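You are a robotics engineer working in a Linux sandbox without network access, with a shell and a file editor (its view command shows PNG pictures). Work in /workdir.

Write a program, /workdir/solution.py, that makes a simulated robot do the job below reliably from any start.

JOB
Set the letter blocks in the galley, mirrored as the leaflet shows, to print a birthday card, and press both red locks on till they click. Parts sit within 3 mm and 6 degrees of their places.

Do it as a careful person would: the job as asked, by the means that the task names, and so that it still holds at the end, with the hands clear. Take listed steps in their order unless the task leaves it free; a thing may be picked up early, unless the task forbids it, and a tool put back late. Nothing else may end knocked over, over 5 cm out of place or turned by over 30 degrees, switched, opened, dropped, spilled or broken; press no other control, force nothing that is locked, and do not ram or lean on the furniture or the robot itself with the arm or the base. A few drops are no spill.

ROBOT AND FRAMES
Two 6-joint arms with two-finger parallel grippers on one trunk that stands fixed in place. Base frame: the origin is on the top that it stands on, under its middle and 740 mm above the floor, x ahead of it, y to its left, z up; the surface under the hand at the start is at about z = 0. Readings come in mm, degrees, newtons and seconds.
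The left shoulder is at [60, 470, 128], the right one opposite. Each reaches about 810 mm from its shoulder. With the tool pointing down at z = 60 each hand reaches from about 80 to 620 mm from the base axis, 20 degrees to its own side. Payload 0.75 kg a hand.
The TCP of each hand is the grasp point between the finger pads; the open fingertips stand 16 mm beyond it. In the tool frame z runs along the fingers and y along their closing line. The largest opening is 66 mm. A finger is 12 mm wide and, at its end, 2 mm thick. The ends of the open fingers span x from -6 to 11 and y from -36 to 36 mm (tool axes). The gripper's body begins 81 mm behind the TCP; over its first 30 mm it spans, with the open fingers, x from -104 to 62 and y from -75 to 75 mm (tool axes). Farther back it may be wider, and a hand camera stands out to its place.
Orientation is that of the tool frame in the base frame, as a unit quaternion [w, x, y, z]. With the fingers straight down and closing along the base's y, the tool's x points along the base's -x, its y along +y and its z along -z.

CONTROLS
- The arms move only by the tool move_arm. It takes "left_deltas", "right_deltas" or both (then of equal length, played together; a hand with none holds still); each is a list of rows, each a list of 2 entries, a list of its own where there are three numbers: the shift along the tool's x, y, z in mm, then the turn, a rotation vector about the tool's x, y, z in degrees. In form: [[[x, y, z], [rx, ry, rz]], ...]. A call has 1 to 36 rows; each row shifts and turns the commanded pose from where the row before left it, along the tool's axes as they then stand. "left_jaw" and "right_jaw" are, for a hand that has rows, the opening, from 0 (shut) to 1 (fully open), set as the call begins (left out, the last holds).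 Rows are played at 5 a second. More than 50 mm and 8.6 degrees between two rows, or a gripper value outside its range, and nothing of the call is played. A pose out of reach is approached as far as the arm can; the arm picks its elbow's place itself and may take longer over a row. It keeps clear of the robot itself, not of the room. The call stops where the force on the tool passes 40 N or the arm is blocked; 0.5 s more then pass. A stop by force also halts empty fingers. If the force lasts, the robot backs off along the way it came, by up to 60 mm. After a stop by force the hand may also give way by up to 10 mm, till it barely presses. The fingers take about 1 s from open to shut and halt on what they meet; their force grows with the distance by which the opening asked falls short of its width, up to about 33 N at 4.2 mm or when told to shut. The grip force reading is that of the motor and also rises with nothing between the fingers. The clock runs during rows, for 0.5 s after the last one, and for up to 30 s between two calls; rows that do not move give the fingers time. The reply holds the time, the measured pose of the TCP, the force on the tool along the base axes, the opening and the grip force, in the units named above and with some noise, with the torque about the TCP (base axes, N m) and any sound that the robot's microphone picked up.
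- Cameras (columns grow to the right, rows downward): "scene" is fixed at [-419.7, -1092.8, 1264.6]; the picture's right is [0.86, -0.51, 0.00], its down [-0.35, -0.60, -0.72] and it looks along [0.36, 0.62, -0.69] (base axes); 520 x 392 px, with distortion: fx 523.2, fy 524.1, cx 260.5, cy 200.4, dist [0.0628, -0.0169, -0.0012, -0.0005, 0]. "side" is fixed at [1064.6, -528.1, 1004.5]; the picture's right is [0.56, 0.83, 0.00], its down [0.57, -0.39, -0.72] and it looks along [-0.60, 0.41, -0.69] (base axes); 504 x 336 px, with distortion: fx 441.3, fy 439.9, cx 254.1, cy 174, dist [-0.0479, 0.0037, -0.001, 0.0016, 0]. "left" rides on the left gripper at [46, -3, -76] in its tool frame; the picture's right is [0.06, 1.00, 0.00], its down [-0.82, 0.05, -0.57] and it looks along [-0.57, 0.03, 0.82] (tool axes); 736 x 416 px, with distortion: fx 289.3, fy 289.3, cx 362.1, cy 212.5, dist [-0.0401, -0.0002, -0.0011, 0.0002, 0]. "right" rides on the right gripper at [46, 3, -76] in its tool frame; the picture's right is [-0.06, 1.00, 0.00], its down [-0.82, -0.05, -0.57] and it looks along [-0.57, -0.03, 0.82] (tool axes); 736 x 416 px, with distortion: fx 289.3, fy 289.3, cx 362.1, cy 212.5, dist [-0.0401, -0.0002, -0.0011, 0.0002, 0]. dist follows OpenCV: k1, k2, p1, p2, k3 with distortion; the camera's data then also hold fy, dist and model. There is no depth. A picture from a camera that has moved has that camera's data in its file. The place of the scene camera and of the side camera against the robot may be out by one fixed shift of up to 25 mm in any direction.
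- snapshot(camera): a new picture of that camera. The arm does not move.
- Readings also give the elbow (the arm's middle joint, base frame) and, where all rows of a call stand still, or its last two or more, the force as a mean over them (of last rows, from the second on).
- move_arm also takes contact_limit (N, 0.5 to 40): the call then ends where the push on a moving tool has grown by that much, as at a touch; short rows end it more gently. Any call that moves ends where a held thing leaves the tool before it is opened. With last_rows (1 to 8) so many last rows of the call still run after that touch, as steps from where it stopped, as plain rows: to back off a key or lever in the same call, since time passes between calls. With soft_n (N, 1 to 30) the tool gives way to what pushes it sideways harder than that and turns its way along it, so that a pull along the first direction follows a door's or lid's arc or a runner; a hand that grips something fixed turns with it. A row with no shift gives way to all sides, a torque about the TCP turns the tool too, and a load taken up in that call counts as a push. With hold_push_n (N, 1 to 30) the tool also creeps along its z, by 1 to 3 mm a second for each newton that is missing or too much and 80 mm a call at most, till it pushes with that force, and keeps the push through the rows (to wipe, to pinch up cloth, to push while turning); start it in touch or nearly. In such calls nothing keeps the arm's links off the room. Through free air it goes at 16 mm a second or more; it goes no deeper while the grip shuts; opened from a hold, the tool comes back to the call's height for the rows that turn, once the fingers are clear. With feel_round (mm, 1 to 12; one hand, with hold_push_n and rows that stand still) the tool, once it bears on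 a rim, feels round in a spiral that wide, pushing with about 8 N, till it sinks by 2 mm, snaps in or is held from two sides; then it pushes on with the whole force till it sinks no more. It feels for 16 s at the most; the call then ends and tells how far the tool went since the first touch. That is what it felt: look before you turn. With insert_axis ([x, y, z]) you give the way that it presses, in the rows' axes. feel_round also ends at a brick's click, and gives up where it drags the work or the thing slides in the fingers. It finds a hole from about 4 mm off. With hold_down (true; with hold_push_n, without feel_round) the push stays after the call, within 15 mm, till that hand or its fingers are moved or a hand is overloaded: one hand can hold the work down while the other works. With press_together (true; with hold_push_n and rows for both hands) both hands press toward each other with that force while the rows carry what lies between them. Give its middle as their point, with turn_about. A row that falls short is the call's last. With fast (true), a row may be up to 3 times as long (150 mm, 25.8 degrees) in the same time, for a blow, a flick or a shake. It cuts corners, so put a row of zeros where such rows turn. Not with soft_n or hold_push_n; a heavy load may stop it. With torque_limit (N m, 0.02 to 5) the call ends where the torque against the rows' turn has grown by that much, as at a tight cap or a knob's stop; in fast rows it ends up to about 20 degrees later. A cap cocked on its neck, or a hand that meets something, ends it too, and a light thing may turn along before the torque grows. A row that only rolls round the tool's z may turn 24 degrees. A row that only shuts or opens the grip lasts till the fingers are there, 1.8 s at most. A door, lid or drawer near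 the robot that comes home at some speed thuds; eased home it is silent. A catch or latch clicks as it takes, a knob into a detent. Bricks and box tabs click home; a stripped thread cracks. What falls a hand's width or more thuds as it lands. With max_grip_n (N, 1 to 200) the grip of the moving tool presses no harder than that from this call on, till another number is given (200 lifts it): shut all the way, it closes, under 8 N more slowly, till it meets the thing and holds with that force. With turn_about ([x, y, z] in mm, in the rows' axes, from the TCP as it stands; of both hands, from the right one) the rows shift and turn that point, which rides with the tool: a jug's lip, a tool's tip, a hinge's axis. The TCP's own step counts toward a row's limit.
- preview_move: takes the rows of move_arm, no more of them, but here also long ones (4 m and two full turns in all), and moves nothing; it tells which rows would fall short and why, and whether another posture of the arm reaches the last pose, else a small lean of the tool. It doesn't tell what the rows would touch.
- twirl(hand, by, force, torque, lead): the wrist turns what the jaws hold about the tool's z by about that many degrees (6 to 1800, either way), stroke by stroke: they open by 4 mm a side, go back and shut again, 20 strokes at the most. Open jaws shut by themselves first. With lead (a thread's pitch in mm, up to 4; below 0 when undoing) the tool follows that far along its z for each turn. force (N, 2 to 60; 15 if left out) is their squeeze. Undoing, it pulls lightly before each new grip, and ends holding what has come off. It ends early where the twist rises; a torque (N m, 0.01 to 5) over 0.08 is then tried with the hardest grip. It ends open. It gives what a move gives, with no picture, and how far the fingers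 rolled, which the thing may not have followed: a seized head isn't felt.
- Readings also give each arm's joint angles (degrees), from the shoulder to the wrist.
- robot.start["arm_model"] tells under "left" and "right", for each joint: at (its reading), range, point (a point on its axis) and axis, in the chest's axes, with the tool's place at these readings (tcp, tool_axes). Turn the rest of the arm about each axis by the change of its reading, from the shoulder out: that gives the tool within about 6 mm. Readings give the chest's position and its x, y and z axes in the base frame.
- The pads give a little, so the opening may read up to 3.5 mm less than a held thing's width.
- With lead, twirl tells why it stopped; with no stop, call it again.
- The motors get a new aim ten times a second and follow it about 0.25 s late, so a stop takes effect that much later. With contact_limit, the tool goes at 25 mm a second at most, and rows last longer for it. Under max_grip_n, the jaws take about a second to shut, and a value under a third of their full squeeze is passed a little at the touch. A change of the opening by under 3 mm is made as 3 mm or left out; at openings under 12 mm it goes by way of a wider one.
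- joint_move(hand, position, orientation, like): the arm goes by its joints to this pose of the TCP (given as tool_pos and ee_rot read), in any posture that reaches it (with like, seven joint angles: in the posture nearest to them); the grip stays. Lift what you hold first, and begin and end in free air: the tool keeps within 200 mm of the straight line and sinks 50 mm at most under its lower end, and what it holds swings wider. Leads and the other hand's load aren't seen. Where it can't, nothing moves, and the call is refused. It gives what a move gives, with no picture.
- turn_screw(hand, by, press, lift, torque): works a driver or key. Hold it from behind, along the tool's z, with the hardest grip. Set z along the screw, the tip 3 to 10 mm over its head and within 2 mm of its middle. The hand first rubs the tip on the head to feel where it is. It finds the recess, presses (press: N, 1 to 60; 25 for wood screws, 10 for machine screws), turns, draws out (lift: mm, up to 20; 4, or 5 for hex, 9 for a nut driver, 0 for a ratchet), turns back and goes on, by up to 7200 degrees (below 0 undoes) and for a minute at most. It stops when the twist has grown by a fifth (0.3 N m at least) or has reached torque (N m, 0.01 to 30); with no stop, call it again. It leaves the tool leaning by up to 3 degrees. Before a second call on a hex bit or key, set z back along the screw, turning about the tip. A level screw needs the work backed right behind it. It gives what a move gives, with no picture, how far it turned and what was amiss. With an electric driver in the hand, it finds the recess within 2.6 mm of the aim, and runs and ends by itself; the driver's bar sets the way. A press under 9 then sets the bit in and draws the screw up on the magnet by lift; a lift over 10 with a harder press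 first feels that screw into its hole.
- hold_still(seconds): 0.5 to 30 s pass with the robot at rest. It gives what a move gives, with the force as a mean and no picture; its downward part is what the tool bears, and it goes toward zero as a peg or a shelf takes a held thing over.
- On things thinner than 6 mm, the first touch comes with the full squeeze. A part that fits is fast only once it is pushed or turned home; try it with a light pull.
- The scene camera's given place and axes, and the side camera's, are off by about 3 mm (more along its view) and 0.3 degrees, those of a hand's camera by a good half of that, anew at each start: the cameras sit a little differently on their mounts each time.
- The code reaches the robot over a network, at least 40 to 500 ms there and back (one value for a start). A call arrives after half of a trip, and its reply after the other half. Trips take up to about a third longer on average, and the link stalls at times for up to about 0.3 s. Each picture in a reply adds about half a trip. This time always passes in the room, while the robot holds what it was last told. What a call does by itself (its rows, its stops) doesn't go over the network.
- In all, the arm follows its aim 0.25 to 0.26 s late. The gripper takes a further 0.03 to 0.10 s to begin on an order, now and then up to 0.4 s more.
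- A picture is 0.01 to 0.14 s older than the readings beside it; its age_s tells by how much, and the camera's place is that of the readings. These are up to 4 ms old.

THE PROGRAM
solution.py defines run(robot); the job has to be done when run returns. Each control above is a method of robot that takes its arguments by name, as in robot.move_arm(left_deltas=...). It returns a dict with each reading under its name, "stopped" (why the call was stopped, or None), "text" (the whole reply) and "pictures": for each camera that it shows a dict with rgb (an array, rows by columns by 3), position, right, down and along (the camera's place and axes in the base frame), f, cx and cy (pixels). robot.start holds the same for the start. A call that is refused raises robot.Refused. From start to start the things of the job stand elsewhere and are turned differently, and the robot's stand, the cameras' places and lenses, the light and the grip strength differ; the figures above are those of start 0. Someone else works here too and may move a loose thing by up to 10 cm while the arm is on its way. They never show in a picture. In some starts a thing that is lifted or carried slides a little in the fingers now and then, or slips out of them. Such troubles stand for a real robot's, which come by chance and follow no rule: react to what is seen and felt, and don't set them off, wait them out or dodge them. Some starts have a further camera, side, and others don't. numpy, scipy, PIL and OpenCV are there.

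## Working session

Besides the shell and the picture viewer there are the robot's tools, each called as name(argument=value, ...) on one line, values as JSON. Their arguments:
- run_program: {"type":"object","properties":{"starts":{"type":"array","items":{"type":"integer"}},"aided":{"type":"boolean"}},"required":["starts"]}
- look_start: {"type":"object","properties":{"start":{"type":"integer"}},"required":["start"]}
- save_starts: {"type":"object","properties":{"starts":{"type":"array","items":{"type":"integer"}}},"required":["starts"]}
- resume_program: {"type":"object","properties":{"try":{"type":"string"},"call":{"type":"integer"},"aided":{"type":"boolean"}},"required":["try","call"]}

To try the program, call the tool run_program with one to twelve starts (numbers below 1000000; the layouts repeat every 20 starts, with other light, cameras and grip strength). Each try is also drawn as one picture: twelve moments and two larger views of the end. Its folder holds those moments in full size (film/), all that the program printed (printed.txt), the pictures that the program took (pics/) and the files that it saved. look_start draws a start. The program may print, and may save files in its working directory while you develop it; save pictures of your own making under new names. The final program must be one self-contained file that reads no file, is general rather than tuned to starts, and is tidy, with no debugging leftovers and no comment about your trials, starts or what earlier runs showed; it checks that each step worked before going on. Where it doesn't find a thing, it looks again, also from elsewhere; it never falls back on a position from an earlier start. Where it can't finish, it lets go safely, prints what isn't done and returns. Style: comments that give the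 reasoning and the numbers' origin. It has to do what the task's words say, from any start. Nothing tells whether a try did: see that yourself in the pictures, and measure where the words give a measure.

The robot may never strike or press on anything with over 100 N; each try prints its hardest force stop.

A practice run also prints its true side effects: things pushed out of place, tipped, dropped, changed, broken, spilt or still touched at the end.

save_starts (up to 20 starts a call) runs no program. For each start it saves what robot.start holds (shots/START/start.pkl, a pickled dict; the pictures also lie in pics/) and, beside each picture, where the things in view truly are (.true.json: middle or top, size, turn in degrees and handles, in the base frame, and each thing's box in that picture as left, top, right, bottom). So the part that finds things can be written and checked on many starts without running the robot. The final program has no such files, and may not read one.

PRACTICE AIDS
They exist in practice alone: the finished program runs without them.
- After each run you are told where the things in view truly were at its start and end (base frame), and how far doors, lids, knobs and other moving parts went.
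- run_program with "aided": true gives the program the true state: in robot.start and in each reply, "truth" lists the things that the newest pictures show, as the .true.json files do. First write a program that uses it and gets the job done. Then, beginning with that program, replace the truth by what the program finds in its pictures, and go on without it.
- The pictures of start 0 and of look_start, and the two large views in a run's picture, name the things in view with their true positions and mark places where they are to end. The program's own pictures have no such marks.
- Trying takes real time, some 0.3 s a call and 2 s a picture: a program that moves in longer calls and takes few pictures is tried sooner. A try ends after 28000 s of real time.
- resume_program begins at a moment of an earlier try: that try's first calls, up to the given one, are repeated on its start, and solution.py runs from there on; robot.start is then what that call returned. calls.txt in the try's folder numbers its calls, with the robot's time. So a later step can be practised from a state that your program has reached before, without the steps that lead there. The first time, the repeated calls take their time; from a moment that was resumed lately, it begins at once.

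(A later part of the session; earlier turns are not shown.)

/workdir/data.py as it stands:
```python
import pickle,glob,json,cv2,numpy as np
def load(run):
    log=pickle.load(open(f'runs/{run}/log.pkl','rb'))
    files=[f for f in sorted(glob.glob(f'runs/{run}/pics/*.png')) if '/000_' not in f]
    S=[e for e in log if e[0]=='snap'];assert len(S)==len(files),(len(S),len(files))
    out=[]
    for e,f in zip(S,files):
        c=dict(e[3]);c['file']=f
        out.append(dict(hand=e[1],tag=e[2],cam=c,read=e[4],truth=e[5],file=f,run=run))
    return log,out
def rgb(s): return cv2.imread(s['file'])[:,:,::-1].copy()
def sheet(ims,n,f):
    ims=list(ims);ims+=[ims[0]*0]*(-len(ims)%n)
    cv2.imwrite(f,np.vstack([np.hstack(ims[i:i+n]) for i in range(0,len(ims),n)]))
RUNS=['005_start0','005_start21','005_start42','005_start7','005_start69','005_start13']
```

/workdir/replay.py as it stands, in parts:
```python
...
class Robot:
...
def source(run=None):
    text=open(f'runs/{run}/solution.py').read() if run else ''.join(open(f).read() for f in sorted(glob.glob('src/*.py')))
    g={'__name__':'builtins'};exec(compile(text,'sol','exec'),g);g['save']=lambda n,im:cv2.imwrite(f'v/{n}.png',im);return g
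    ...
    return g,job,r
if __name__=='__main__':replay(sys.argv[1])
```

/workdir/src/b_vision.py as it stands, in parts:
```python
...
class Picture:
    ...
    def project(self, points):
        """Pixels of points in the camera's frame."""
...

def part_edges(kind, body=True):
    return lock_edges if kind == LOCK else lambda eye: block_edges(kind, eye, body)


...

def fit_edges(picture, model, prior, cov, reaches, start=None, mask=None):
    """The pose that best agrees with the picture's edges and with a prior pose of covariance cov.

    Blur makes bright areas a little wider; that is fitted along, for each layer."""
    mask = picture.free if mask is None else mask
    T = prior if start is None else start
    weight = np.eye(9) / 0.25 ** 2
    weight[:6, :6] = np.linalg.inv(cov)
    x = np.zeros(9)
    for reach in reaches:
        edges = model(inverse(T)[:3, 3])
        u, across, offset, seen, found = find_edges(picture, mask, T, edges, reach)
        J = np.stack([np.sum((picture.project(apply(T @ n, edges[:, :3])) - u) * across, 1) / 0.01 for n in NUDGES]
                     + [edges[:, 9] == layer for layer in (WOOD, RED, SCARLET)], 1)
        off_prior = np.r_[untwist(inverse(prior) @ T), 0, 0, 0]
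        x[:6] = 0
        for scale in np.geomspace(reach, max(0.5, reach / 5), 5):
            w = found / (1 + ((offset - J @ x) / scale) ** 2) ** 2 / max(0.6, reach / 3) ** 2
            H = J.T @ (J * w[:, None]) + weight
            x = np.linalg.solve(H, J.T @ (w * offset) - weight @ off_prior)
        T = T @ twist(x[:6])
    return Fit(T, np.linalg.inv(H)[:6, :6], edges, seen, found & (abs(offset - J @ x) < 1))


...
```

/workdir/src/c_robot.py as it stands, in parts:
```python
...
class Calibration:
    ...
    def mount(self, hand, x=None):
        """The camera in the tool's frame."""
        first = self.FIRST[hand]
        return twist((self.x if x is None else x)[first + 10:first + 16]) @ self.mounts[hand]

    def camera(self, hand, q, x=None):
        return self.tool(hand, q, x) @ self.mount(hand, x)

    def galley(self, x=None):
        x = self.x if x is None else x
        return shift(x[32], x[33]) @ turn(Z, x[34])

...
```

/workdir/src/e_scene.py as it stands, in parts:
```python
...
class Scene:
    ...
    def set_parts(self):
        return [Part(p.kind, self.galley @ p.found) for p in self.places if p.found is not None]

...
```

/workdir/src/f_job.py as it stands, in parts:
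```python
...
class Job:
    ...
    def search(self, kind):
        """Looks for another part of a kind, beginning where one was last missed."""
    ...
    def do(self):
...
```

```bash
cd /workdir; for s in 0 2 7 9; do echo == $s; grep -E "held|==|SETBACK" runs/013_start$s/log.txt | cut -c1-120 | awk '/==/{print; next} /SETBACK/{print; next} {printf "%s/%s%s ", $4, $5, ($NF=="MOVED"?"*":"")} ' | cut -c1-260 | head -60; done
```

```text
== 0
[80] == H, letter 1 of HAPPY left cost 0.06 lean 8 open 48 [260.91 180.33   6.5 ] 
0.77/0.77 0.67/0.66 0.65/0.65 0.61/0.62 0.63/0.64 0.68/0.68 [110] == A, letter 2 of HAPPY left cost 0.12 lean 8 open 48 [335.23 329.43   4.42] 
0.86/0.85 0.79/0.79 0.81/0.81 0.86/0.86 0.85/0.85 0.85/0.86 0.87/0.87 0.80/0.81 [143] == P, letter 3 of HAPPY right cost 0.00 lean 0 open 48 [ 387.34 -256.72    2.96] 
0.06/0.84* 0.65/0.66 0.66/0.66 0.64/0.65 0.61/0.61 0.62/0.62 0.62/0.62 0.64/0.64 0.65/0.65 0.64/0.64 0.66/0.66 [194] == P, letter 4 of HAPPY right cost 0.00 lean 0 open 48 [ 291.27 -227.05    3.29] 
0.51/0.87* 0.73/0.73 0.85/0.85 0.71/0.71 0.70/0.72 0.66/0.66 [222] == Y, letter 5 of HAPPY left cost 0.74 lean 24 open 48 [302.9  249.25   4.05] 
0.89/0.89 0.67/0.67 0.80/0.82 0.87/0.88 0.88/0.88 0.87/0.87 0.79/0.79 [253] == B, letter 1 of BIRTHDAY right cost 0.00 lean 0 open 48 [ 298.68 -309.94    5.54] 
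0.07/0.61* 0.71/0.72 0.59/0.60 0.58/0.58 0.60/0.60 0.58/0.59 0.60/0.60 0.60/0.60 0.60/0.60 0.57/0.57 0.57/0.57 [310] == I, letter 2 of BIRTHDAY right cost 0.00 lean 0 open 48 [ 397.97 -352.6     2.63] 
0.58/0.80* 0.70/0.70 0.73/0.73 0.57/0.69* 0.46/0.70* 0.53/0.63* 0.40/0.67* 0.57/0.69* 0.49/0.63* [353] == I, letter 2 of BIRTHDAY left cost 0.00 lean 0 open 48 [221.5    8.94   6.75] 
0.69/0.69 0.69/0.69 0.70/0.70 0.51/0.68* 0.51/0.54 0.52/0.53 0.53/0.56 0.54/0.55 0.53/0.57 [398] == I, letter 2 of BIRTHDAY left cost 0.00 lean 0 open 48 [220.58  15.23   7.52] 
0.68/0.68 0.70/0.70 0.70/0.70 0.53/0.69* 0.57/0.63 0.57/0.65 0.59/0.65 0.59/0.65 0.61/0.62 [441] == I, letter 2 of BIRTHDAY left cost 0.00 lean 0 open 48 [214.28  21.86   6.35] 
0.66/0.66 0.65/0.66 0.69/0.69 0.47/0.67* 0.49/0.53 [464] SETBACK the part has slipped
0.43/0.65* [479] == I, letter 2 of BIRTHDAY right cost 0.00 lean 0 open 48 [207.73  23.11   6.54] 
0.55/0.69* 0.69/0.69 0.69/0.68 0.49/0.62* 0.45/0.61* 0.61/0.64 0.65/0.64 0.64/0.64 0.63/0.64 0.65/0.65 0.62/0.62 [535] == I, letter 2 of BIRTHDAY right cost 0.00 lean 0 open 48 [210.1   22.11   6.35] 
0.56/0.70* 0.69/0.69 0.69/0.69 0.51/0.68* 0.40/0.61* 0.54/0.67* 0.47/0.61* 0.52/0.62* 0.54/0.66* [580] == I, letter 2 of BIRTHDAY right cost 0.00 lean 0 open 48 [214.36  20.39   7.2 ] 
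0.56/0.69* 0.70/0.70 0.69/0.70 0.47/0.63* 0.47/0.65* 0.54/0.67* 0.40/0.63* 0.53/0.66* 0.41/0.63* 0.51/0.66* 0.47/0.62* [627] == R, letter 3 of BIRTHDAY left cost 0.27 lean 0 open 48 [462.97 366.    -1.31] 
0.33/0.98* 0.64/0.64 0.68/0.68 0.66/0.66 0.56/0.61 0.68/0.68 
== 2
[76] == H, letter 1 of HAPPY left cost 0.00 lean 0 open 48 [177.78 172.39   5.27] 
0.92/0.91 0.56/0.57 0.64/0.64 0.65/0.65 0.50/0.57 0.54/0.61 [106] == A, letter 2 of HAPPY left cost 0.00 lean 0 open 48 [280.6  371.75   4.1 ] 
0.35/0.79* 0.60/0.60 0.68/0.68 0.68/0.68 0.67/0.67 [131] == P, letter 3 of HAPPY right cost 0.14 lean 0 open 48 [ 335.32 -199.33    3.76] 
0.28/0.70* 0.48/0.48 [146] SETBACK the part has slipped
0.73/0.73 [159] == P, letter 3 of HAPPY right cost 0.14 lean 0 open 48 [ 237.93 -192.5     3.98] 
0.32/0.69* 0.48/0.49 [172] SETBACK the part has slipped
0.70/0.71 [184] == P, letter 3 of HAPPY right cost 0.20 lean 8 open 48 [ 335.31 -196.11    5.01] 
0.28/0.77* 0.55/0.55 0.46/0.48 [199] SETBACK the part has slipped
0.75/0.75 [213] == P, letter 3 of HAPPY right cost 0.21 lean 8 open 48 [ 238.5  -187.61    5.82] 
[216] SETBACK the part isn't where it was
[216] == P, letter 3 of HAPPY right cost 0.44 lean 16 open 48 [ 335.78 -195.76    5.35] 
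0.26/0.69* 0.60/0.60 0.55/0.55 0.38/0.40 [233] SETBACK the part has slipped
0.71/0.73 [247] == P, letter 3 of HAPPY right cost 0.73 lean 8 open 48 [ 337.4  -194.72    4.5 ] 
0.23/0.74* 0.66/0.68 0.69/0.69 0.62/0.63 0.65/0.66 0.66/0.65 0.72/0.73 0.64/0.64 [294] == P, letter 4 of HAPPY right cost 0.16 lean 0 open 48 [ 244.52 -280.95    2.36] 
0.34/0.74* 0.49/0.49 [307] SETBACK the part has slipped
0.72/0.72 [319] == P, letter 4 of HAPPY right cost 0.22 lean 8 open 48 [ 245.4  -274.43    4.35] 
0.27/0.84* 0.65/0.65 0.62/0.62 0.64/0.63 0.63/0.63 0.63/0.63 0.62/0.62 0.62/0.63 0.65/0.67 [350] == Y, letter 5 of HAPPY left cost 0.00 lean 0 open 48 [277.31 217.05   3.29] 
0.81/0.81 0.68/0.68 0.63/0.63 0.61/0.61 0.59/0.58 0.59/0.60 [378] == B, letter 1 of BIRTHDAY right cost 0.00 lean 0 open 48 [ 340.36 -321.56    5.36] 
0.31/0.76* 0.53/0.55 0.58/0.58 0.63/0.63 0.54/0.56 0.55/0.57 [413] == I, letter 2 of BIRTHDAY right cost 0.63 lean 0 open 48 [ 354.93 -371.21    3.7 ] 
0.99/0.99 0.53/0.55 0.57/0.57 0.43/0.54* 0.46/0.50 [441] SETBACK the part has slipped
0.59/0.60 [458] == I, letter 2 of BIRTHDAY right cost 1.18 lean 8 open 48 [ 359.26 -367.68    1.93] 
0.80/0.83 0.67/0.68 0.65/0.66 0.57/0.60 0.56/0.58 0.55/0.62 0.54/0.55 [490] == R, letter 3 of BIRTHDAY left cost 0.06 lean 8 open 48 [331.92 189.45   4.97] 
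0.77/0.77 0.68/0.68 0.72/0.72 0.72/0.72 0.60/0.67 0.68/0.68 0.71/0.71 0.73/0.73 0.68/0.67 0.68/0.64 0.61/0.67 [546] == T, letter 4 of BIRTHDAY left cost 0.03 lean 0 open 48 [225.82 332.56   5.83] 
0.65/0.65 0.72/0.71 0.74/0.74 0.71/0.72 0.72/0.72 0.73/0.73 0.72/0.72 0.66/0.65 
== 7
[76] == H, letter 1 of HAPPY right cost 0.20 lean 0 open 48 [ 291.39 -389.97    7.57] 
0.68/0.68 0.74/0.73 0.73/0.73 0.72/0.72 0.75/0.75 0.60/0.70* 0.71/0.72 0.72/0.72 0.71/0.71 0.71/0.71 0.71/0.71 [117] == A, letter 2 of HAPPY left cost 0.21 lean 8 open 48 [390.29 211.74   3.45] 
0.79/0.79 0.76/0.76 0.78/0.78 0.64/0.67 0.66/0.66 [144] == P, letter 3 of HAPPY right cost 0.26 lean 0 open 48 [ 413.43 -342.17    1.57] 
0.85/0.85 0.64/0.65 0.63/0.63 0.68/0.68 0.66/0.66 0.57/0.58 0.69/0.69 0.69/0.69 [185] == P, letter 4 of HAPPY right cost 0.28 lean 8 open 48 [ 324.25 -210.2     3.12] 
0.94/0.94 0.70/0.70 0.70/0.70 0.74/0.75 0.80/0.80 0.78/0.78 0.79/0.79 0.77/0.78 0.76/0.77 0.75/0.75 [225] == Y, letter 5 of HAPPY left cost 0.00 lean 0 open 48 [331.07 194.25   3.  ] 
0.97/0.97 0.68/0.67 0.79/0.79 0.82/0.82 0.76/0.75 [253] == B, letter 1 of BIRTHDAY right cost 0.00 lean 0 open 48 [ 384.47 -190.16    5.56] 
0.62/0.62 0.72/0.73 0.70/0.70 0.72/0.72 [273] SETBACK the galley isn't where it was
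0.62/0.61 [301] == B, letter 1 of BIRTHDAY right cost 0.06 lean 8 open 48 [ 387.1  -188.33    5.85] 
0.58/0.58 0.80/0.80 0.75/0.74 0.77/0.77 0.75/0.75 0.78/0.78 0.78/0.78 0.77/0.77 0.77/0.77 [335] == I, letter 2 of BIRTHDAY right cost 0.00 lean 0 open 48 [ 350.54 -248.65    5.13] 
0.81/0.81 0.74/0.76 0.71/0.72 0.55/0.76* 0.75/0.75 0.70/0.70 0.73/0.73 0.69/0.69 0.70/0.71 0.73/0.73 0.72/0.73 0.73/0.73 0.73/0.72 [394] SETBACK the block doesn't go into its channel
0.59/0.80* [407] == I, letter 2 of BIRTHDAY right cost 0.00 lean 0 open 48 [ 354.12 -246.9     5.39] 
0.81/0.81 0.69/0.68 0.69/0.70 0.49/0.65* 0.55/0.57 0.57/0.57 0.58/0.59 0.55/0.59 0.58/0.59 [451] == I, letter 2 of BIRTHDAY right cost 0.00 lean 0 open 48 [337.21 -73.29   7.8 ] 
0.33/0.68* 0.70/0.69 0.71/0.71 0.57/0.72* 0.68/0.69 0.69/0.70 0.69/0.69 0.69/0.70 0.69/0.69 0.68/0.69 0.63/0.65 0.65/0.64 0.59/0.59 0.60/0.61 [511] == R, letter 3 of BIRTHDAY left cost 0.53 lean 16 open 48 [311.87 302.95   3.54] 
0.78/0.78 0.73/0.74 0.76/0.76 0.68/0.81* 0.78/0.77 [537] == T, letter 4 of BIRTHDAY left cost 0.27 lean 16 open 48 [236.68 327.83   3.54] 
0.75/0.74 0.65/0.65 0.69/0.69 0.62/0.64 0.70/0.70 0.70/0.70 [566] == H, letter 5 of BIRTHDAY left cost 0.18 lean 8 open 48 [446.98 206.11  -0.54] 
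0.42/0.83* 0.73/0.73 0.78/0.79 0.71/0.81* 0.52/0.54 0.59/0.63 0.67/0.63 [597] == D, letter 6 of BIRTHDAY right cost 0.00 lean 0 open 48 [ 353.66 -355.02    5.75] 
0.70/0.69 0.70/0.70 0.61/0.61 0.60/0.60 0.60/0.60 0.67/0.67 0.59/0.60 0.59/0.60 0.63/0.63 [644] == A, letter 7 of BIRTHDAY left cost 0.00 lean 0 open 48 [244.87 259.     3.77] 
0.93/0.93 0.82/0.82 0.72/0.72 0.65/0.65 0.64/0.64 [672] == Y, letter 8 of BIRTHDAY left cost 0.00 lean 0 open 48 [269.   181.21   2.71] 
0.53/0.58 0.75/0.75 0.80/0.80 0.84/0.84 0.85/0.85 [703] == the lock of HAPPY left cost 0.00 lean 0 open 38 [313.85 373.65   1.51] 
0.71/0.78 0.68/0.69 0.71/0.65 0.62/0.62 [746] == the lock of BIRTHDAY right cost 0.00 lean 0 open 38 [ 294.77 -284.71    2.19] 
0.76/0.75 0.62/0.66 0.57/0.62 0.62/0.66 
== 9
[80] == H, letter 1 of HAPPY left cost 0.00 lean 0 open 48 [196.48 296.77   6.61] 
0.36/0.96* 0.58/0.60 0.61/0.61 0.56/0.59 0.50/0.57 [107] == A, letter 2 of HAPPY left cost 0.00 lean 0 open 48 [412.77 206.46   2.1 ] 
0.23/0.69* 0.56/0.58 0.55/0.55 0.47/0.53 [126] SETBACK the part has slipped
0.73/0.73 [142] == A, letter 2 of HAPPY left cost 0.00 lean 0 open 48 [283.76 177.9    3.84] 
0.79/0.79 0.53/0.54 0.62/0.62 0.62/0.63 0.58/0.58 0.57/0.58 0.43/0.45 [170] SETBACK the part has slipped
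0.79/0.80 [184] == A, letter 2 of HAPPY left cost 0.00 lean 0 open 48 [283.86 175.12   4.35] 
0.84/0.83 0.59/0.60 0.59/0.61 0.52/0.56 0.53/0.56 0.51/0.54 [217] == P, letter 3 of HAPPY right cost 0.49 lean 16 open 48 [ 262.4  -200.86    2.58] 
0.49/0.98* 0.69/0.69 0.73/0.73 0.74/0.78 0.81/0.80 [245] == P, letter 4 of HAPPY right cost 0.71 lean 8 open 42 [ 249.05 -314.62    5.21] 
0.84/0.84 0.65/0.64 0.65/0.65 0.59/0.60 0.63/0.61 [271] == Y, letter 5 of HAPPY left cost 0.00 lean 0 open 48 [279.89 248.1    1.94] 
1.00/0.99 0.67/0.68 0.68/0.68 0.66/0.67 0.63/0.67 0.66/0.65 0.60/0.59 0.52/0.57 [303] == B, letter 1 of BIRTHDAY right cost 0.38 lean 0 open 48 [ 407.39 -455.46    1.51] 
0.80/0.80 0.58/0.59 0.63/0.64 0.49/0.53 [325] SETBACK the part has slipped
0.82/0.82 [339] == B, letter 1 of BIRTHDAY right cost 1.08 lean 8 open 48 [ 406.11 -455.36    0.94] 
0.79/0.79 0.62/0.62 0.68/0.68 0.53/0.54 0.54/0.54 [365] == I, letter 2 of BIRTHDAY right cost 0.08 lean 8 open 48 [ 352.39 -411.91    3.92] 
0.79/0.79 0.72/0.72 0.75/0.73 0.50/0.67* 0.47/0.68* 0.61/0.57 0.54/0.55 0.57/0.57 0.58/0.57 0.64/0.57 [405] == R, letter 3 of BIRTHDAY left cost 0.29 lean 8 open 48 [294.65 308.29   5.99] 
0.31/0.65* 0.50/0.52 0.51/0.51 0.63/0.64 0.42/0.48 [429] SETBACK the part has slipped
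0.61/0.61 [445] == R, letter 3 of BIRTHDAY left cost 0.32 lean 16 open 48 [298.74 308.47   2.35] 
0.22/0.76* 0.62/0.62 0.61/0.64 0.71/0.70 0.65/0.57 0.68/0.58 [474] == T, letter 4 of BIRTHDAY left cost 0.16 lean 8 open 48 [366.82 262.21   4.52] 
0.32/0.62* 0.64/0.65 0.59/0.59 0.67/0.67 0.69/0.67 0.58/0.57 0.44/0.48 [506] SETBACK the part has slipped
0.66/0.67 [520] == T, letter 4 of BIRTHDAY left cost 0.25 lean 16 open 48 [369.87 261.88  10.15] 
[523] SETBACK the part isn't where it was
[529] == T, letter 4 of BIRTHDAY left cost 0.32 lean 0 open 48 [369.53 257.64   4.86] 
[532] SETBACK the part isn't where it was
[538] == T, letter 4 of BIRTHDAY left cost 0.40 lean 0 open 48 [369.36 257.96   5.25] 
[541] SETBACK the part isn't where it was
[550] == T, letter 4 of BIRTHDAY left cost 0.57 lean 24 open 48 [368.04 260.28   8.83] 
[553] SETBACK the part isn't where it was
[559] == T, letter 4 of BIRTHDAY left cost 0.94 lean 8 open 48 [369.27 257.97   4.66] 
[562] SETBACK the part isn't where it was
[568] == T, letter 4 of BIRTHDAY left cost 0.88 lean 8 open 48 [369.09 258.04   5.31] 
[571] SETBACK the part isn't where it was
[586] == T, letter 4 of BIRTHDAY left cost 0.16 lean 8 open 48 [371.42 258.2    4.26] 
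[589] SETBACK the part isn't where it was
```

```bash
cd /workdir; cat > collect_held.py <<'E'
from replay import *
import sys
out=[]
for run in sys.argv[2:]:
    g=source(run);old=g['Scene'].see_held
    def see(self,picture,old=old,run=run,g=g):
        prior=self.held.T.copy();ok=old(self,picture)
        call=g['_CALLS'][-1][2]
        d={k:v for k,v in vars(picture).items() if k in('lens','dist','free','q','hand','read')}
        out.append(dict(run=run,n=len(g['_CALLS']),pic=d,file=R[0].files[R[0].k-1],kind=self.held.kind,prior=prior,T=self.held.T.copy(),ok=ok,mount=self.calibration.mount(picture.hand),cam=self.camera(picture),galley=self.galley.copy(),set=[(p.kind,p.T) for p in self.set_parts()],truth=call.get('truth'),id=id(self.held)))
        d['free']=np.packbits(d['free'])
        return ok
    g['Scene'].see_held=see
    R=[Robot(run)];g['log']=lambda *a:0
    job=g['Job'](g['_Spy'](R[0]))
    try:job.do()
    except (End,g['Setback'],g['Impasse']) as e:print('END',repr(e),R[0].i,len(R[0].calls))
pickle.dump(out,open(sys.argv[1],'wb'));print(len(out))
E
(time python3 collect_held.py heldA.pkl 013_start0 013_start2) 2>&1 | tail -8 & (python3 collect_held.py heldB.pkl 013_start7 013_start9) ; wait
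```

```text
END Impasse('it has been tried often enough') 589 592
217
END Impasse('no such part is to be seen within reach') 811 814
END Impasse('no such part is to be seen within reach') 740 743
209

real	1m54.936s
user	2m1.956s
sys	0m8.239s
```

```bash
cd /workdir; cat > hv.py <<'E'
from replay import *
from data import sheet
g=source()
H=pickle.load(open('heldA.pkl','rb'))+pickle.load(open('heldB.pkl','rb'))
def pic(h):
    d=h['pic']
    p=g['Picture'](dict(f=d['lens'][0,0],fy=d['lens'][1,1],cx=d['lens'][0,2],cy=d['lens'][1,2],dist=d['dist'],right=[1,0,0],down=[0,1,0],along=[0,0,1],position=[0,0,0],rgb=cv2.imread(h['file'])[:,:,::-1].copy()))
    p.free=np.unpackbits(d['free']).reshape(416,736);p.hand=d['hand'];p.q=d['q'];return p
def draw(p,E,T,good=None,box=(285,95,445,255),z=3.0,text=''):
    u=p.project(g['apply'](T,E[:,:3]))
    im=cv2.resize(np.uint8(255*(p.rgb[box[1]:box[3],box[0]:box[2],::-1]/255)**.6),None,fx=z,fy=z,interpolation=cv2.INTER_CUBIC)
    for k,a in enumerate(u):
        cv2.circle(im,tuple(np.int32(((a+.5-box[:2])*z-.5).round())),1,(0,255,0) if good is None or good[k] else (0,0,255),-1)
    cv2.putText(im,text,(4,16),0,.5,(255,255,255),1)
    return im
def find(run,n): return min((h for h in H if h['run']==run),key=lambda h:abs(h['n']-n))
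if __name__=='__main__':
    ims=[]
    for run,n in [('013_start2',146),('013_start2',233),('013_start9',126),('013_start9',429),('013_start0',330),('013_start0',333),('013_start0',464),('013_start7',425),('013_start7',360)]:
        h=find(run,n);p=pic(h);T=g['inverse'](h['mount'])@h['prior']
        f=g['fit_edges'](p,g['part_edges'](h['kind']),T,g['spread'](.5,.5,.5,.5,1,.5),[3,2,2],mask=np.ones_like(p.free))
        ims.append(draw(p,f.edges,f.T,f.good,text=f"{run} {h['n']} {f.quality:.2f}"))
    sheet(ims,3,'v/a.png')
E
python3 hv.py
```

```text
(no output)
```

View /workdir/v/a.png

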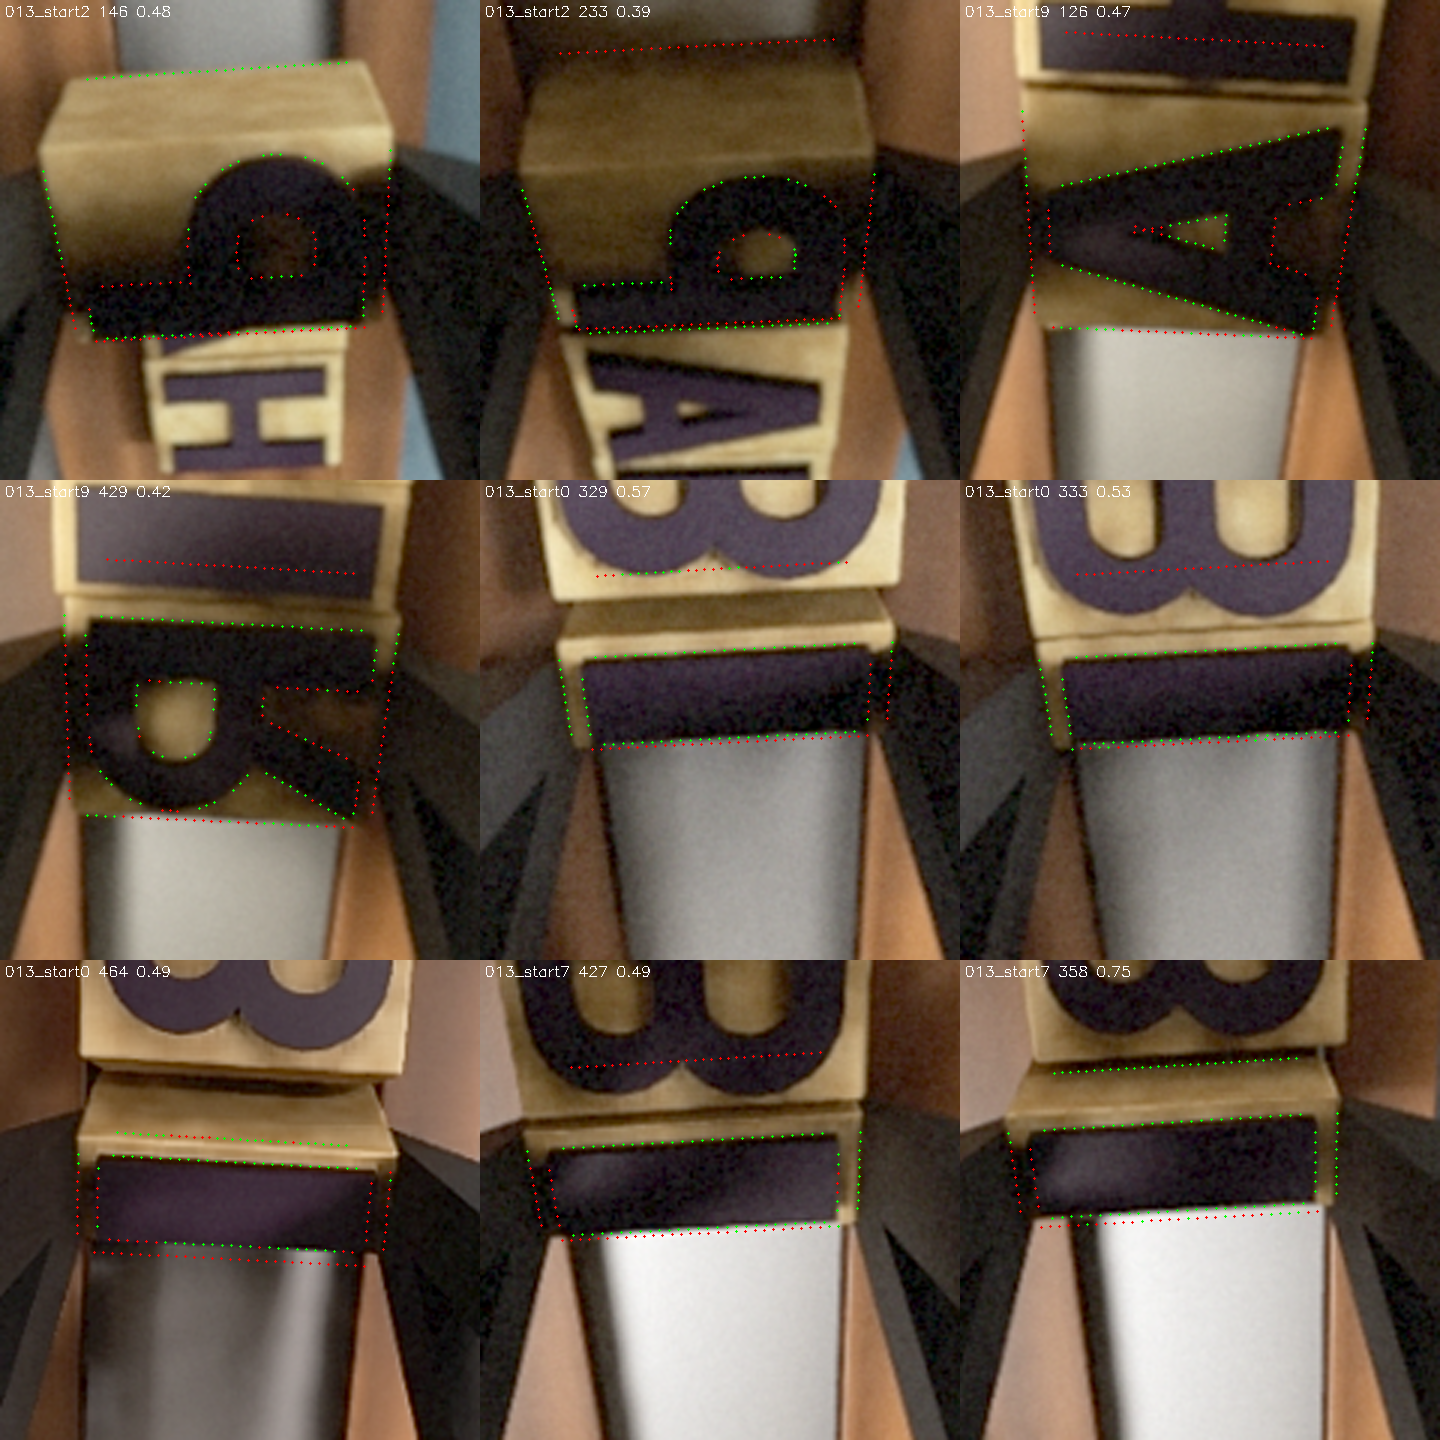

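```bash
cd /workdir; for s in 0 7 9; do echo == $s; grep -E "peck|==|slide" runs/013_start$s/log.txt | python3 -c "
import sys,re
line=''
for l in sys.stdin:
    if '==' in l: print(line); line=l.split()[2][:4]+' '+re.search('(left|right)',l).group(1)[0]+': '
    else:
        v=[float(x) for x in re.findall(r'-?\d+\.?\d*',l[l.rindex('['):])]
        line+=('p' if 'peck' in l else 's')+'(%.1f %.1f %.1f) '%tuple(v[:3])
print(line)
" | cut -c1-230; done; sed -n '/^\[143\]/,/^\[19[0-4]\]/p' runs/013_start0/log.txt | grep -v held | cut -c1-140 | head -70
```

```text
== 0

H, l: p(-2.6 0.5 1.1) s(-2.6 0.5 1.1) s(0.1 -0.4 1.3) 
A, l: p(-0.9 -0.4 0.5) s(-0.8 -0.5 0.5) s(-0.7 -0.4 0.6) s(-0.4 -0.4 0.7) s(0.2 -0.4 0.5) 
P, r: p(-1.1 -5.4 8.2) p(-1.4 -2.9 8.2) p(-0.6 -1.6 8.4) p(-0.5 -2.9 8.2) p(-1.5 0.6 2.1) s(-0.7 -0.2 1.4) s(-0.5 -0.2 1.3) s(-0.2 -0.2 1.2) 
P, r: p(-2.6 0.5 0.6) s(-0.6 0.6 0.6) s(-0.3 0.4 0.7) 
Y, l: p(-2.7 -0.2 0.6) s(-2.1 -0.3 0.6) s(-1.1 -0.3 0.6) s(0.6 -0.3 0.3) 
B, r: p(-1.5 -5.1 8.9) p(-1.0 -3.3 8.6) p(-1.2 -2.1 8.9) p(-1.1 -1.8 8.7) p(-0.8 -1.3 8.8) p(-1.2 -2.3 8.5) p(-1.6 0.5 3.2) s(0.0 -0.5 1.4) 
I, r: p(-10.7 0.3 2.5) s(-2.7 -0.5 2.5) s(-10.0 -0.4 2.1) s(-1.4 -0.5 1.1) s(-7.8 -0.5 2.1) s(-5.8 -0.4 0.5) 
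I, l: p(-14.6 -0.2 1.5) s(-7.4 -0.6 0.5) s(-7.3 -0.6 1.2) s(-7.3 -0.5 1.3) s(-7.2 -0.6 1.5) s(-7.3 -0.6 1.7) 
I, l: p(-13.7 0.6 0.6) s(-7.4 -0.3 -0.7) s(-7.3 -0.3 -0.4) s(-7.3 -0.3 -0.2) s(-7.2 -0.3 -0.1) s(-7.3 -0.3 -0.0) 
I, l: p(-14.9 0.4 1.7) 
I, r: p(-10.3 -2.0 6.6) p(-3.8 -2.5 7.6) p(-4.3 1.0 1.0) s(-4.7 0.9 -0.5) s(-3.7 0.7 0.7) s(-4.7 0.0 1.3) s(-4.3 -0.0 0.9) s(-4.5 0.0 0.5) 
I, r: p(-11.5 -0.2 2.6) s(-1.8 0.3 -1.0) s(-8.7 0.3 0.6) s(-6.6 0.2 0.7) s(-2.5 -0.3 1.5) s(-8.4 -0.2 1.3) 
I, r: p(-10.9 -2.3 8.1) p(-1.7 -0.5 8.3) p(-9.3 0.5 0.4) s(-1.7 0.3 2.4) s(-8.2 0.5 1.9) s(-1.9 0.2 1.3) s(-8.2 0.7 1.4) s(-1.8 0.7 -0.6) 
R, l: p(-2.2 0.1 1.0) s(-1.3 -0.4 0.8) s(-0.0 -0.4 0.9) 
== 7

H, r: p(-2.6 0.9 9.3) p(-2.1 3.1 9.3) p(-4.2 -0.4 -0.0) s(-1.8 0.2 0.2) s(-1.5 0.4 0.2) s(-1.5 0.5 0.3) s(-1.5 0.5 0.5) s(-1.6 0.4 0.2) 
A, l: p(-1.9 -0.2 0.6) s(0.0 -0.3 0.7) 
P, r: p(-4.5 3.8 8.8) p(-3.8 3.8 8.6) p(-3.9 -0.2 3.6) s(-0.1 0.7 2.2) s(0.3 0.7 1.7) 
P, r: p(-3.6 4.7 8.6) p(-3.6 0.4 1.2) s(-3.2 0.7 0.6) s(-2.0 0.7 0.8) s(-1.6 0.7 0.6) s(-1.5 0.6 0.5) s(-0.9 0.6 0.6) 
Y, l: p(-3.9 -0.1 0.6) s(0.1 -0.3 0.7) 
B, r: 
B, r: p(-1.7 0.5 1.5) s(-1.6 0.6 1.2) s(-1.4 0.6 1.1) s(-1.1 0.5 1.1) s(-0.9 0.5 1.1) s(-0.6 0.4 1.1) 
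I, r: p(-5.0 1.0 8.7) p(-3.4 1.8 8.9) p(-3.1 0.8 8.6) p(-3.0 1.9 8.8) p(-3.0 0.8 8.7) p(-2.8 1.0 8.9) p(-3.6 1.0 8.5) p(-3.0 -0.1 5.2) p(-2.9 0.6 8.7) p(-2.7 1.3 9.2) 
I, r: p(-8.8 0.3 2.5) s(-6.7 0.2 1.6) s(-6.6 0.1 1.8) s(-6.6 0.1 1.8) s(-6.6 0.1 1.9) s(-6.5 0.1 1.8) 
I, r: p(-6.6 -0.0 5.0) p(-3.7 1.7 5.8) p(-3.8 2.8 5.8) p(-3.7 0.5 5.8) p(-3.6 2.2 6.1) p(-4.4 0.1 3.0) s(-4.3 0.1 2.6) s(-4.2 0.1 2.5) s(-5.4 0.1 -0.8) s(-4.7 -0.6 0.9) s(-5.0 0.1 0.5) 
R, l: p(-2.3 -0.4 0.6) s(-0.2 -0.4 0.6) 
T, l: p(0.3 -1.8 8.4) p(-1.8 0.5 0.2) s(-0.1 -0.3 0.4) 
H, l: p(-2.1 -1.6 6.8) p(-1.1 -0.4 3.5) s(-0.5 -0.4 0.8) s(0.4 -0.5 0.8) 
D, r: p(-2.4 0.9 8.7) p(-2.3 4.4 8.7) p(-3.0 1.1 8.4) p(-2.3 2.5 8.7) p(-1.5 0.1 2.2) s(1.7 0.7 1.0) 
A, l: p(-0.8 0.1 0.5) s(1.0 -0.3 0.4) 
Y, l: p(-3.3 -0.3 0.2) s(0.1 -0.4 0.5) 
the l: p(-0.1 -0.1 1.6) 
the r: p(0.0 0.6 0.8) 
== 9

H, l: p(-1.0 -0.5 1.2) s(-0.3 -0.6 1.3) 
A, l: 
A, l: p(-3.2 -2.1 8.7) p(-2.9 -0.6 0.5) s(-0.7 -0.6 0.2) 
A, l: p(-0.0 -2.3 8.9) p(-1.7 -0.4 1.3) s(0.2 -0.1 1.4) 
P, r: p(-2.0 -0.4 1.0) s(-0.2 0.7 1.1) 
P, r: p(-0.5 -0.1 1.1) s(0.9 0.6 1.1) 
Y, l: p(-3.2 0.4 0.4) s(-2.1 -0.4 0.5) s(-2.0 -0.5 0.5) s(-0.6 -0.5 0.4) s(-0.1 -0.5 0.6) 
B, r: 
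B, r: p(-0.8 -0.7 1.0) s(0.0 -0.0 1.2) 
I, r: p(-6.0 2.8 8.8) p(-4.6 -1.1 -1.7) s(-4.4 -0.4 -0.4) s(-4.2 -0.3 -0.0) s(-4.1 -0.2 -0.1) s(-4.2 -0.2 -0.4) s(-4.1 -0.2 -1.0) 
R, l: p(-1.2 -0.5 0.9) 
R, l: p(-1.7 0.0 1.1) s(-0.5 -0.5 0.9) s(-0.3 -0.4 0.8) 
T, l: p(-3.2 -2.3 8.2) p(-3.2 -1.7 8.2) p(-2.3 -0.1 1.6) 
T, l: 
T, l: 
T, l: 
T, l: 
T, l: 
T, l: 
T, l: 
[143]     galley left doubt 0.8 q 0.95 n 222 ends 37/37 True [ 0.09 -0.48 -0.03 -0.04  0.01  0.03]
[143]     set A, letter 2 of HAPPY q 0.95 seen 1.00 [ 0.14 -0.54  0.45 -0.46 -0.19 -0.  ]
[143]     set H, letter 1 of HAPPY q 0.93 seen 1.00 [ 0.08 -0.25  0.81  0.05 -0.63  0.08]
[143] == P, letter 3 of HAPPY right cost 0.00 lean 0 open 48 [ 387.34 -256.72    2.96] 
[148]   part P [ 0.73  0.88  2.51  0.73 -0.21  0.57] z 5.5 score 1.75
[150]   part P [-0.13  0.22 -0.26  0.17  0.2   0.03] z 5.2 score 1.74
[150]     settle 0 [ 2.4  -1.82  0.84 -0.14  0.09  0.1 ]
[151]     settle 0 [-0.74 -0.    2.17 -0.07 -0.03  0.05]
[152]     settle 1 [ 0.39 -0.27  0.95 -0.14 -0.35  0.05]
[154]   gripped 32.8 34.0
[156]   in hand [-1.84  1.69 -0.64 -0.04  0.43 -0.33]
[159]     galley right doubt 1.0 q 0.95 n 236 ends 38/38 True [ 0.34  0.28  0.1   0.   -0.07  0.28]
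[161]     galley right doubt 0.8 q 0.97 n 208 ends 40/40 True [ 0.19 -0.04  0.13  0.07 -0.08  0.02]
[161]     settle 0 [-1.39 -1.16  3.5   0.15  0.79  0.3 ]
[162]     settle 1 [-2.32  2.39 -1.25  1.19  0.45 -0.31]
[163]     settle 2 [ 0.46  0.08 -0.28  0.95 -0.3   0.06]
[165]     galley right doubt 0.8 q 0.99 n 202 ends 43/43 True [-0.08  0.06 -0.18  0.15 -0.07 -0.03]
[165]   peck 0 [-1.12 -5.37  8.19 -1.    0.6   0.25]
[165]     settle 0 [ 2.38 -5.37 -3.81 -1.    0.6   0.25]
[166]     settle 1 [-3.07  1.42 -1.7   0.61  1.35 -0.58]
[167]     settle 2 [-0.53 -0.45 -0.76  0.13  0.68  0.15]
[169]     galley right doubt 0.8 q 1.00 n 197 ends 42/42 True [-0.08  0.01 -0.04  0.12 -0.08  0.01]
[169]   peck 1 [-1.45 -2.85  8.19 -1.02  0.72 -0.01]
[169]     settle 0 [ 2.05 -2.85 -3.81 -1.02  0.72 -0.01]
[170]     settle 1 [-2.78  1.41 -1.57 -0.26  1.34 -0.48]
[171]     settle 2 [-0.47 -1.6   0.27 -1.    0.86 -0.15]
[172]     settle 3 [ 0.38 -0.39  0.59 -0.73  0.55  0.  ]
[174]     galley right doubt 0.8 q 0.98 n 196 ends 40/40 True [ 0.24  0.02  0.02  0.09 -0.06  0.04]
[174]   peck 2 [-0.62 -1.64  8.39 -0.26  0.92 -0.08]
[174]     settle 0 [ 2.88 -1.64 -3.61 -0.26  0.92 -0.08]
[175]     settle 1 [-1.38  0.63 -2.57  0.34  0.07 -0.15]
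[176]     settle 2 [-0.83  0.74 -1.26  0.35 -0.05  0.08]
[177]     settle 3 [ 0.45 -1.11  0.8  -0.28 -0.39 -0.04]
[178]     settle 4 [ 0.08 -0.25  0.83  0.05 -0.33  0.08]
[180]     galley right doubt 0.8 q 1.00 n 194 ends 40/40 True [-0.04  0.14 -0.02  0.09 -0.04 -0.03]
[180]   peck 3 [-0.48 -2.93  8.19 -1.08  0.65  0.11]
[180]     settle 0 [ 3.02 -2.93 -3.81 -1.08  0.65  0.11]
[181]     settle 1 [ 1.21 -3.67  2.5  -0.85 -0.26  0.11]
[182]     settle 2 [ 0.56 -0.44  1.86  0.05 -0.11 -0.11]
[184]     galley right doubt 0.8 q 1.00 n 188 ends 38/38 True [ 0.12  0.11 -0.09  0.09 -0.06  0.04]
[184]   peck 4 [-1.52  0.63  2.13 -0.88  0.41 -0.  ]
[186]     galley right doubt 0.8 q 0.99 n 188 ends 38/38 True [ 0.08 -0.18  0.07  0.07 -0.05 -0.02]
[186]   slide 1.5 [-0.74 -0.17  1.37 -0.62 -0.03 -0.3 ]
[188]     galley right doubt 0.8 q 1.00 n 188 ends 38/38 True [-0.08  0.15 -0.08  0.05 -0.03  0.04]
[188]   slide 2.5 [-0.48 -0.16  1.33 -0.38 -0.42 -0.08]
```

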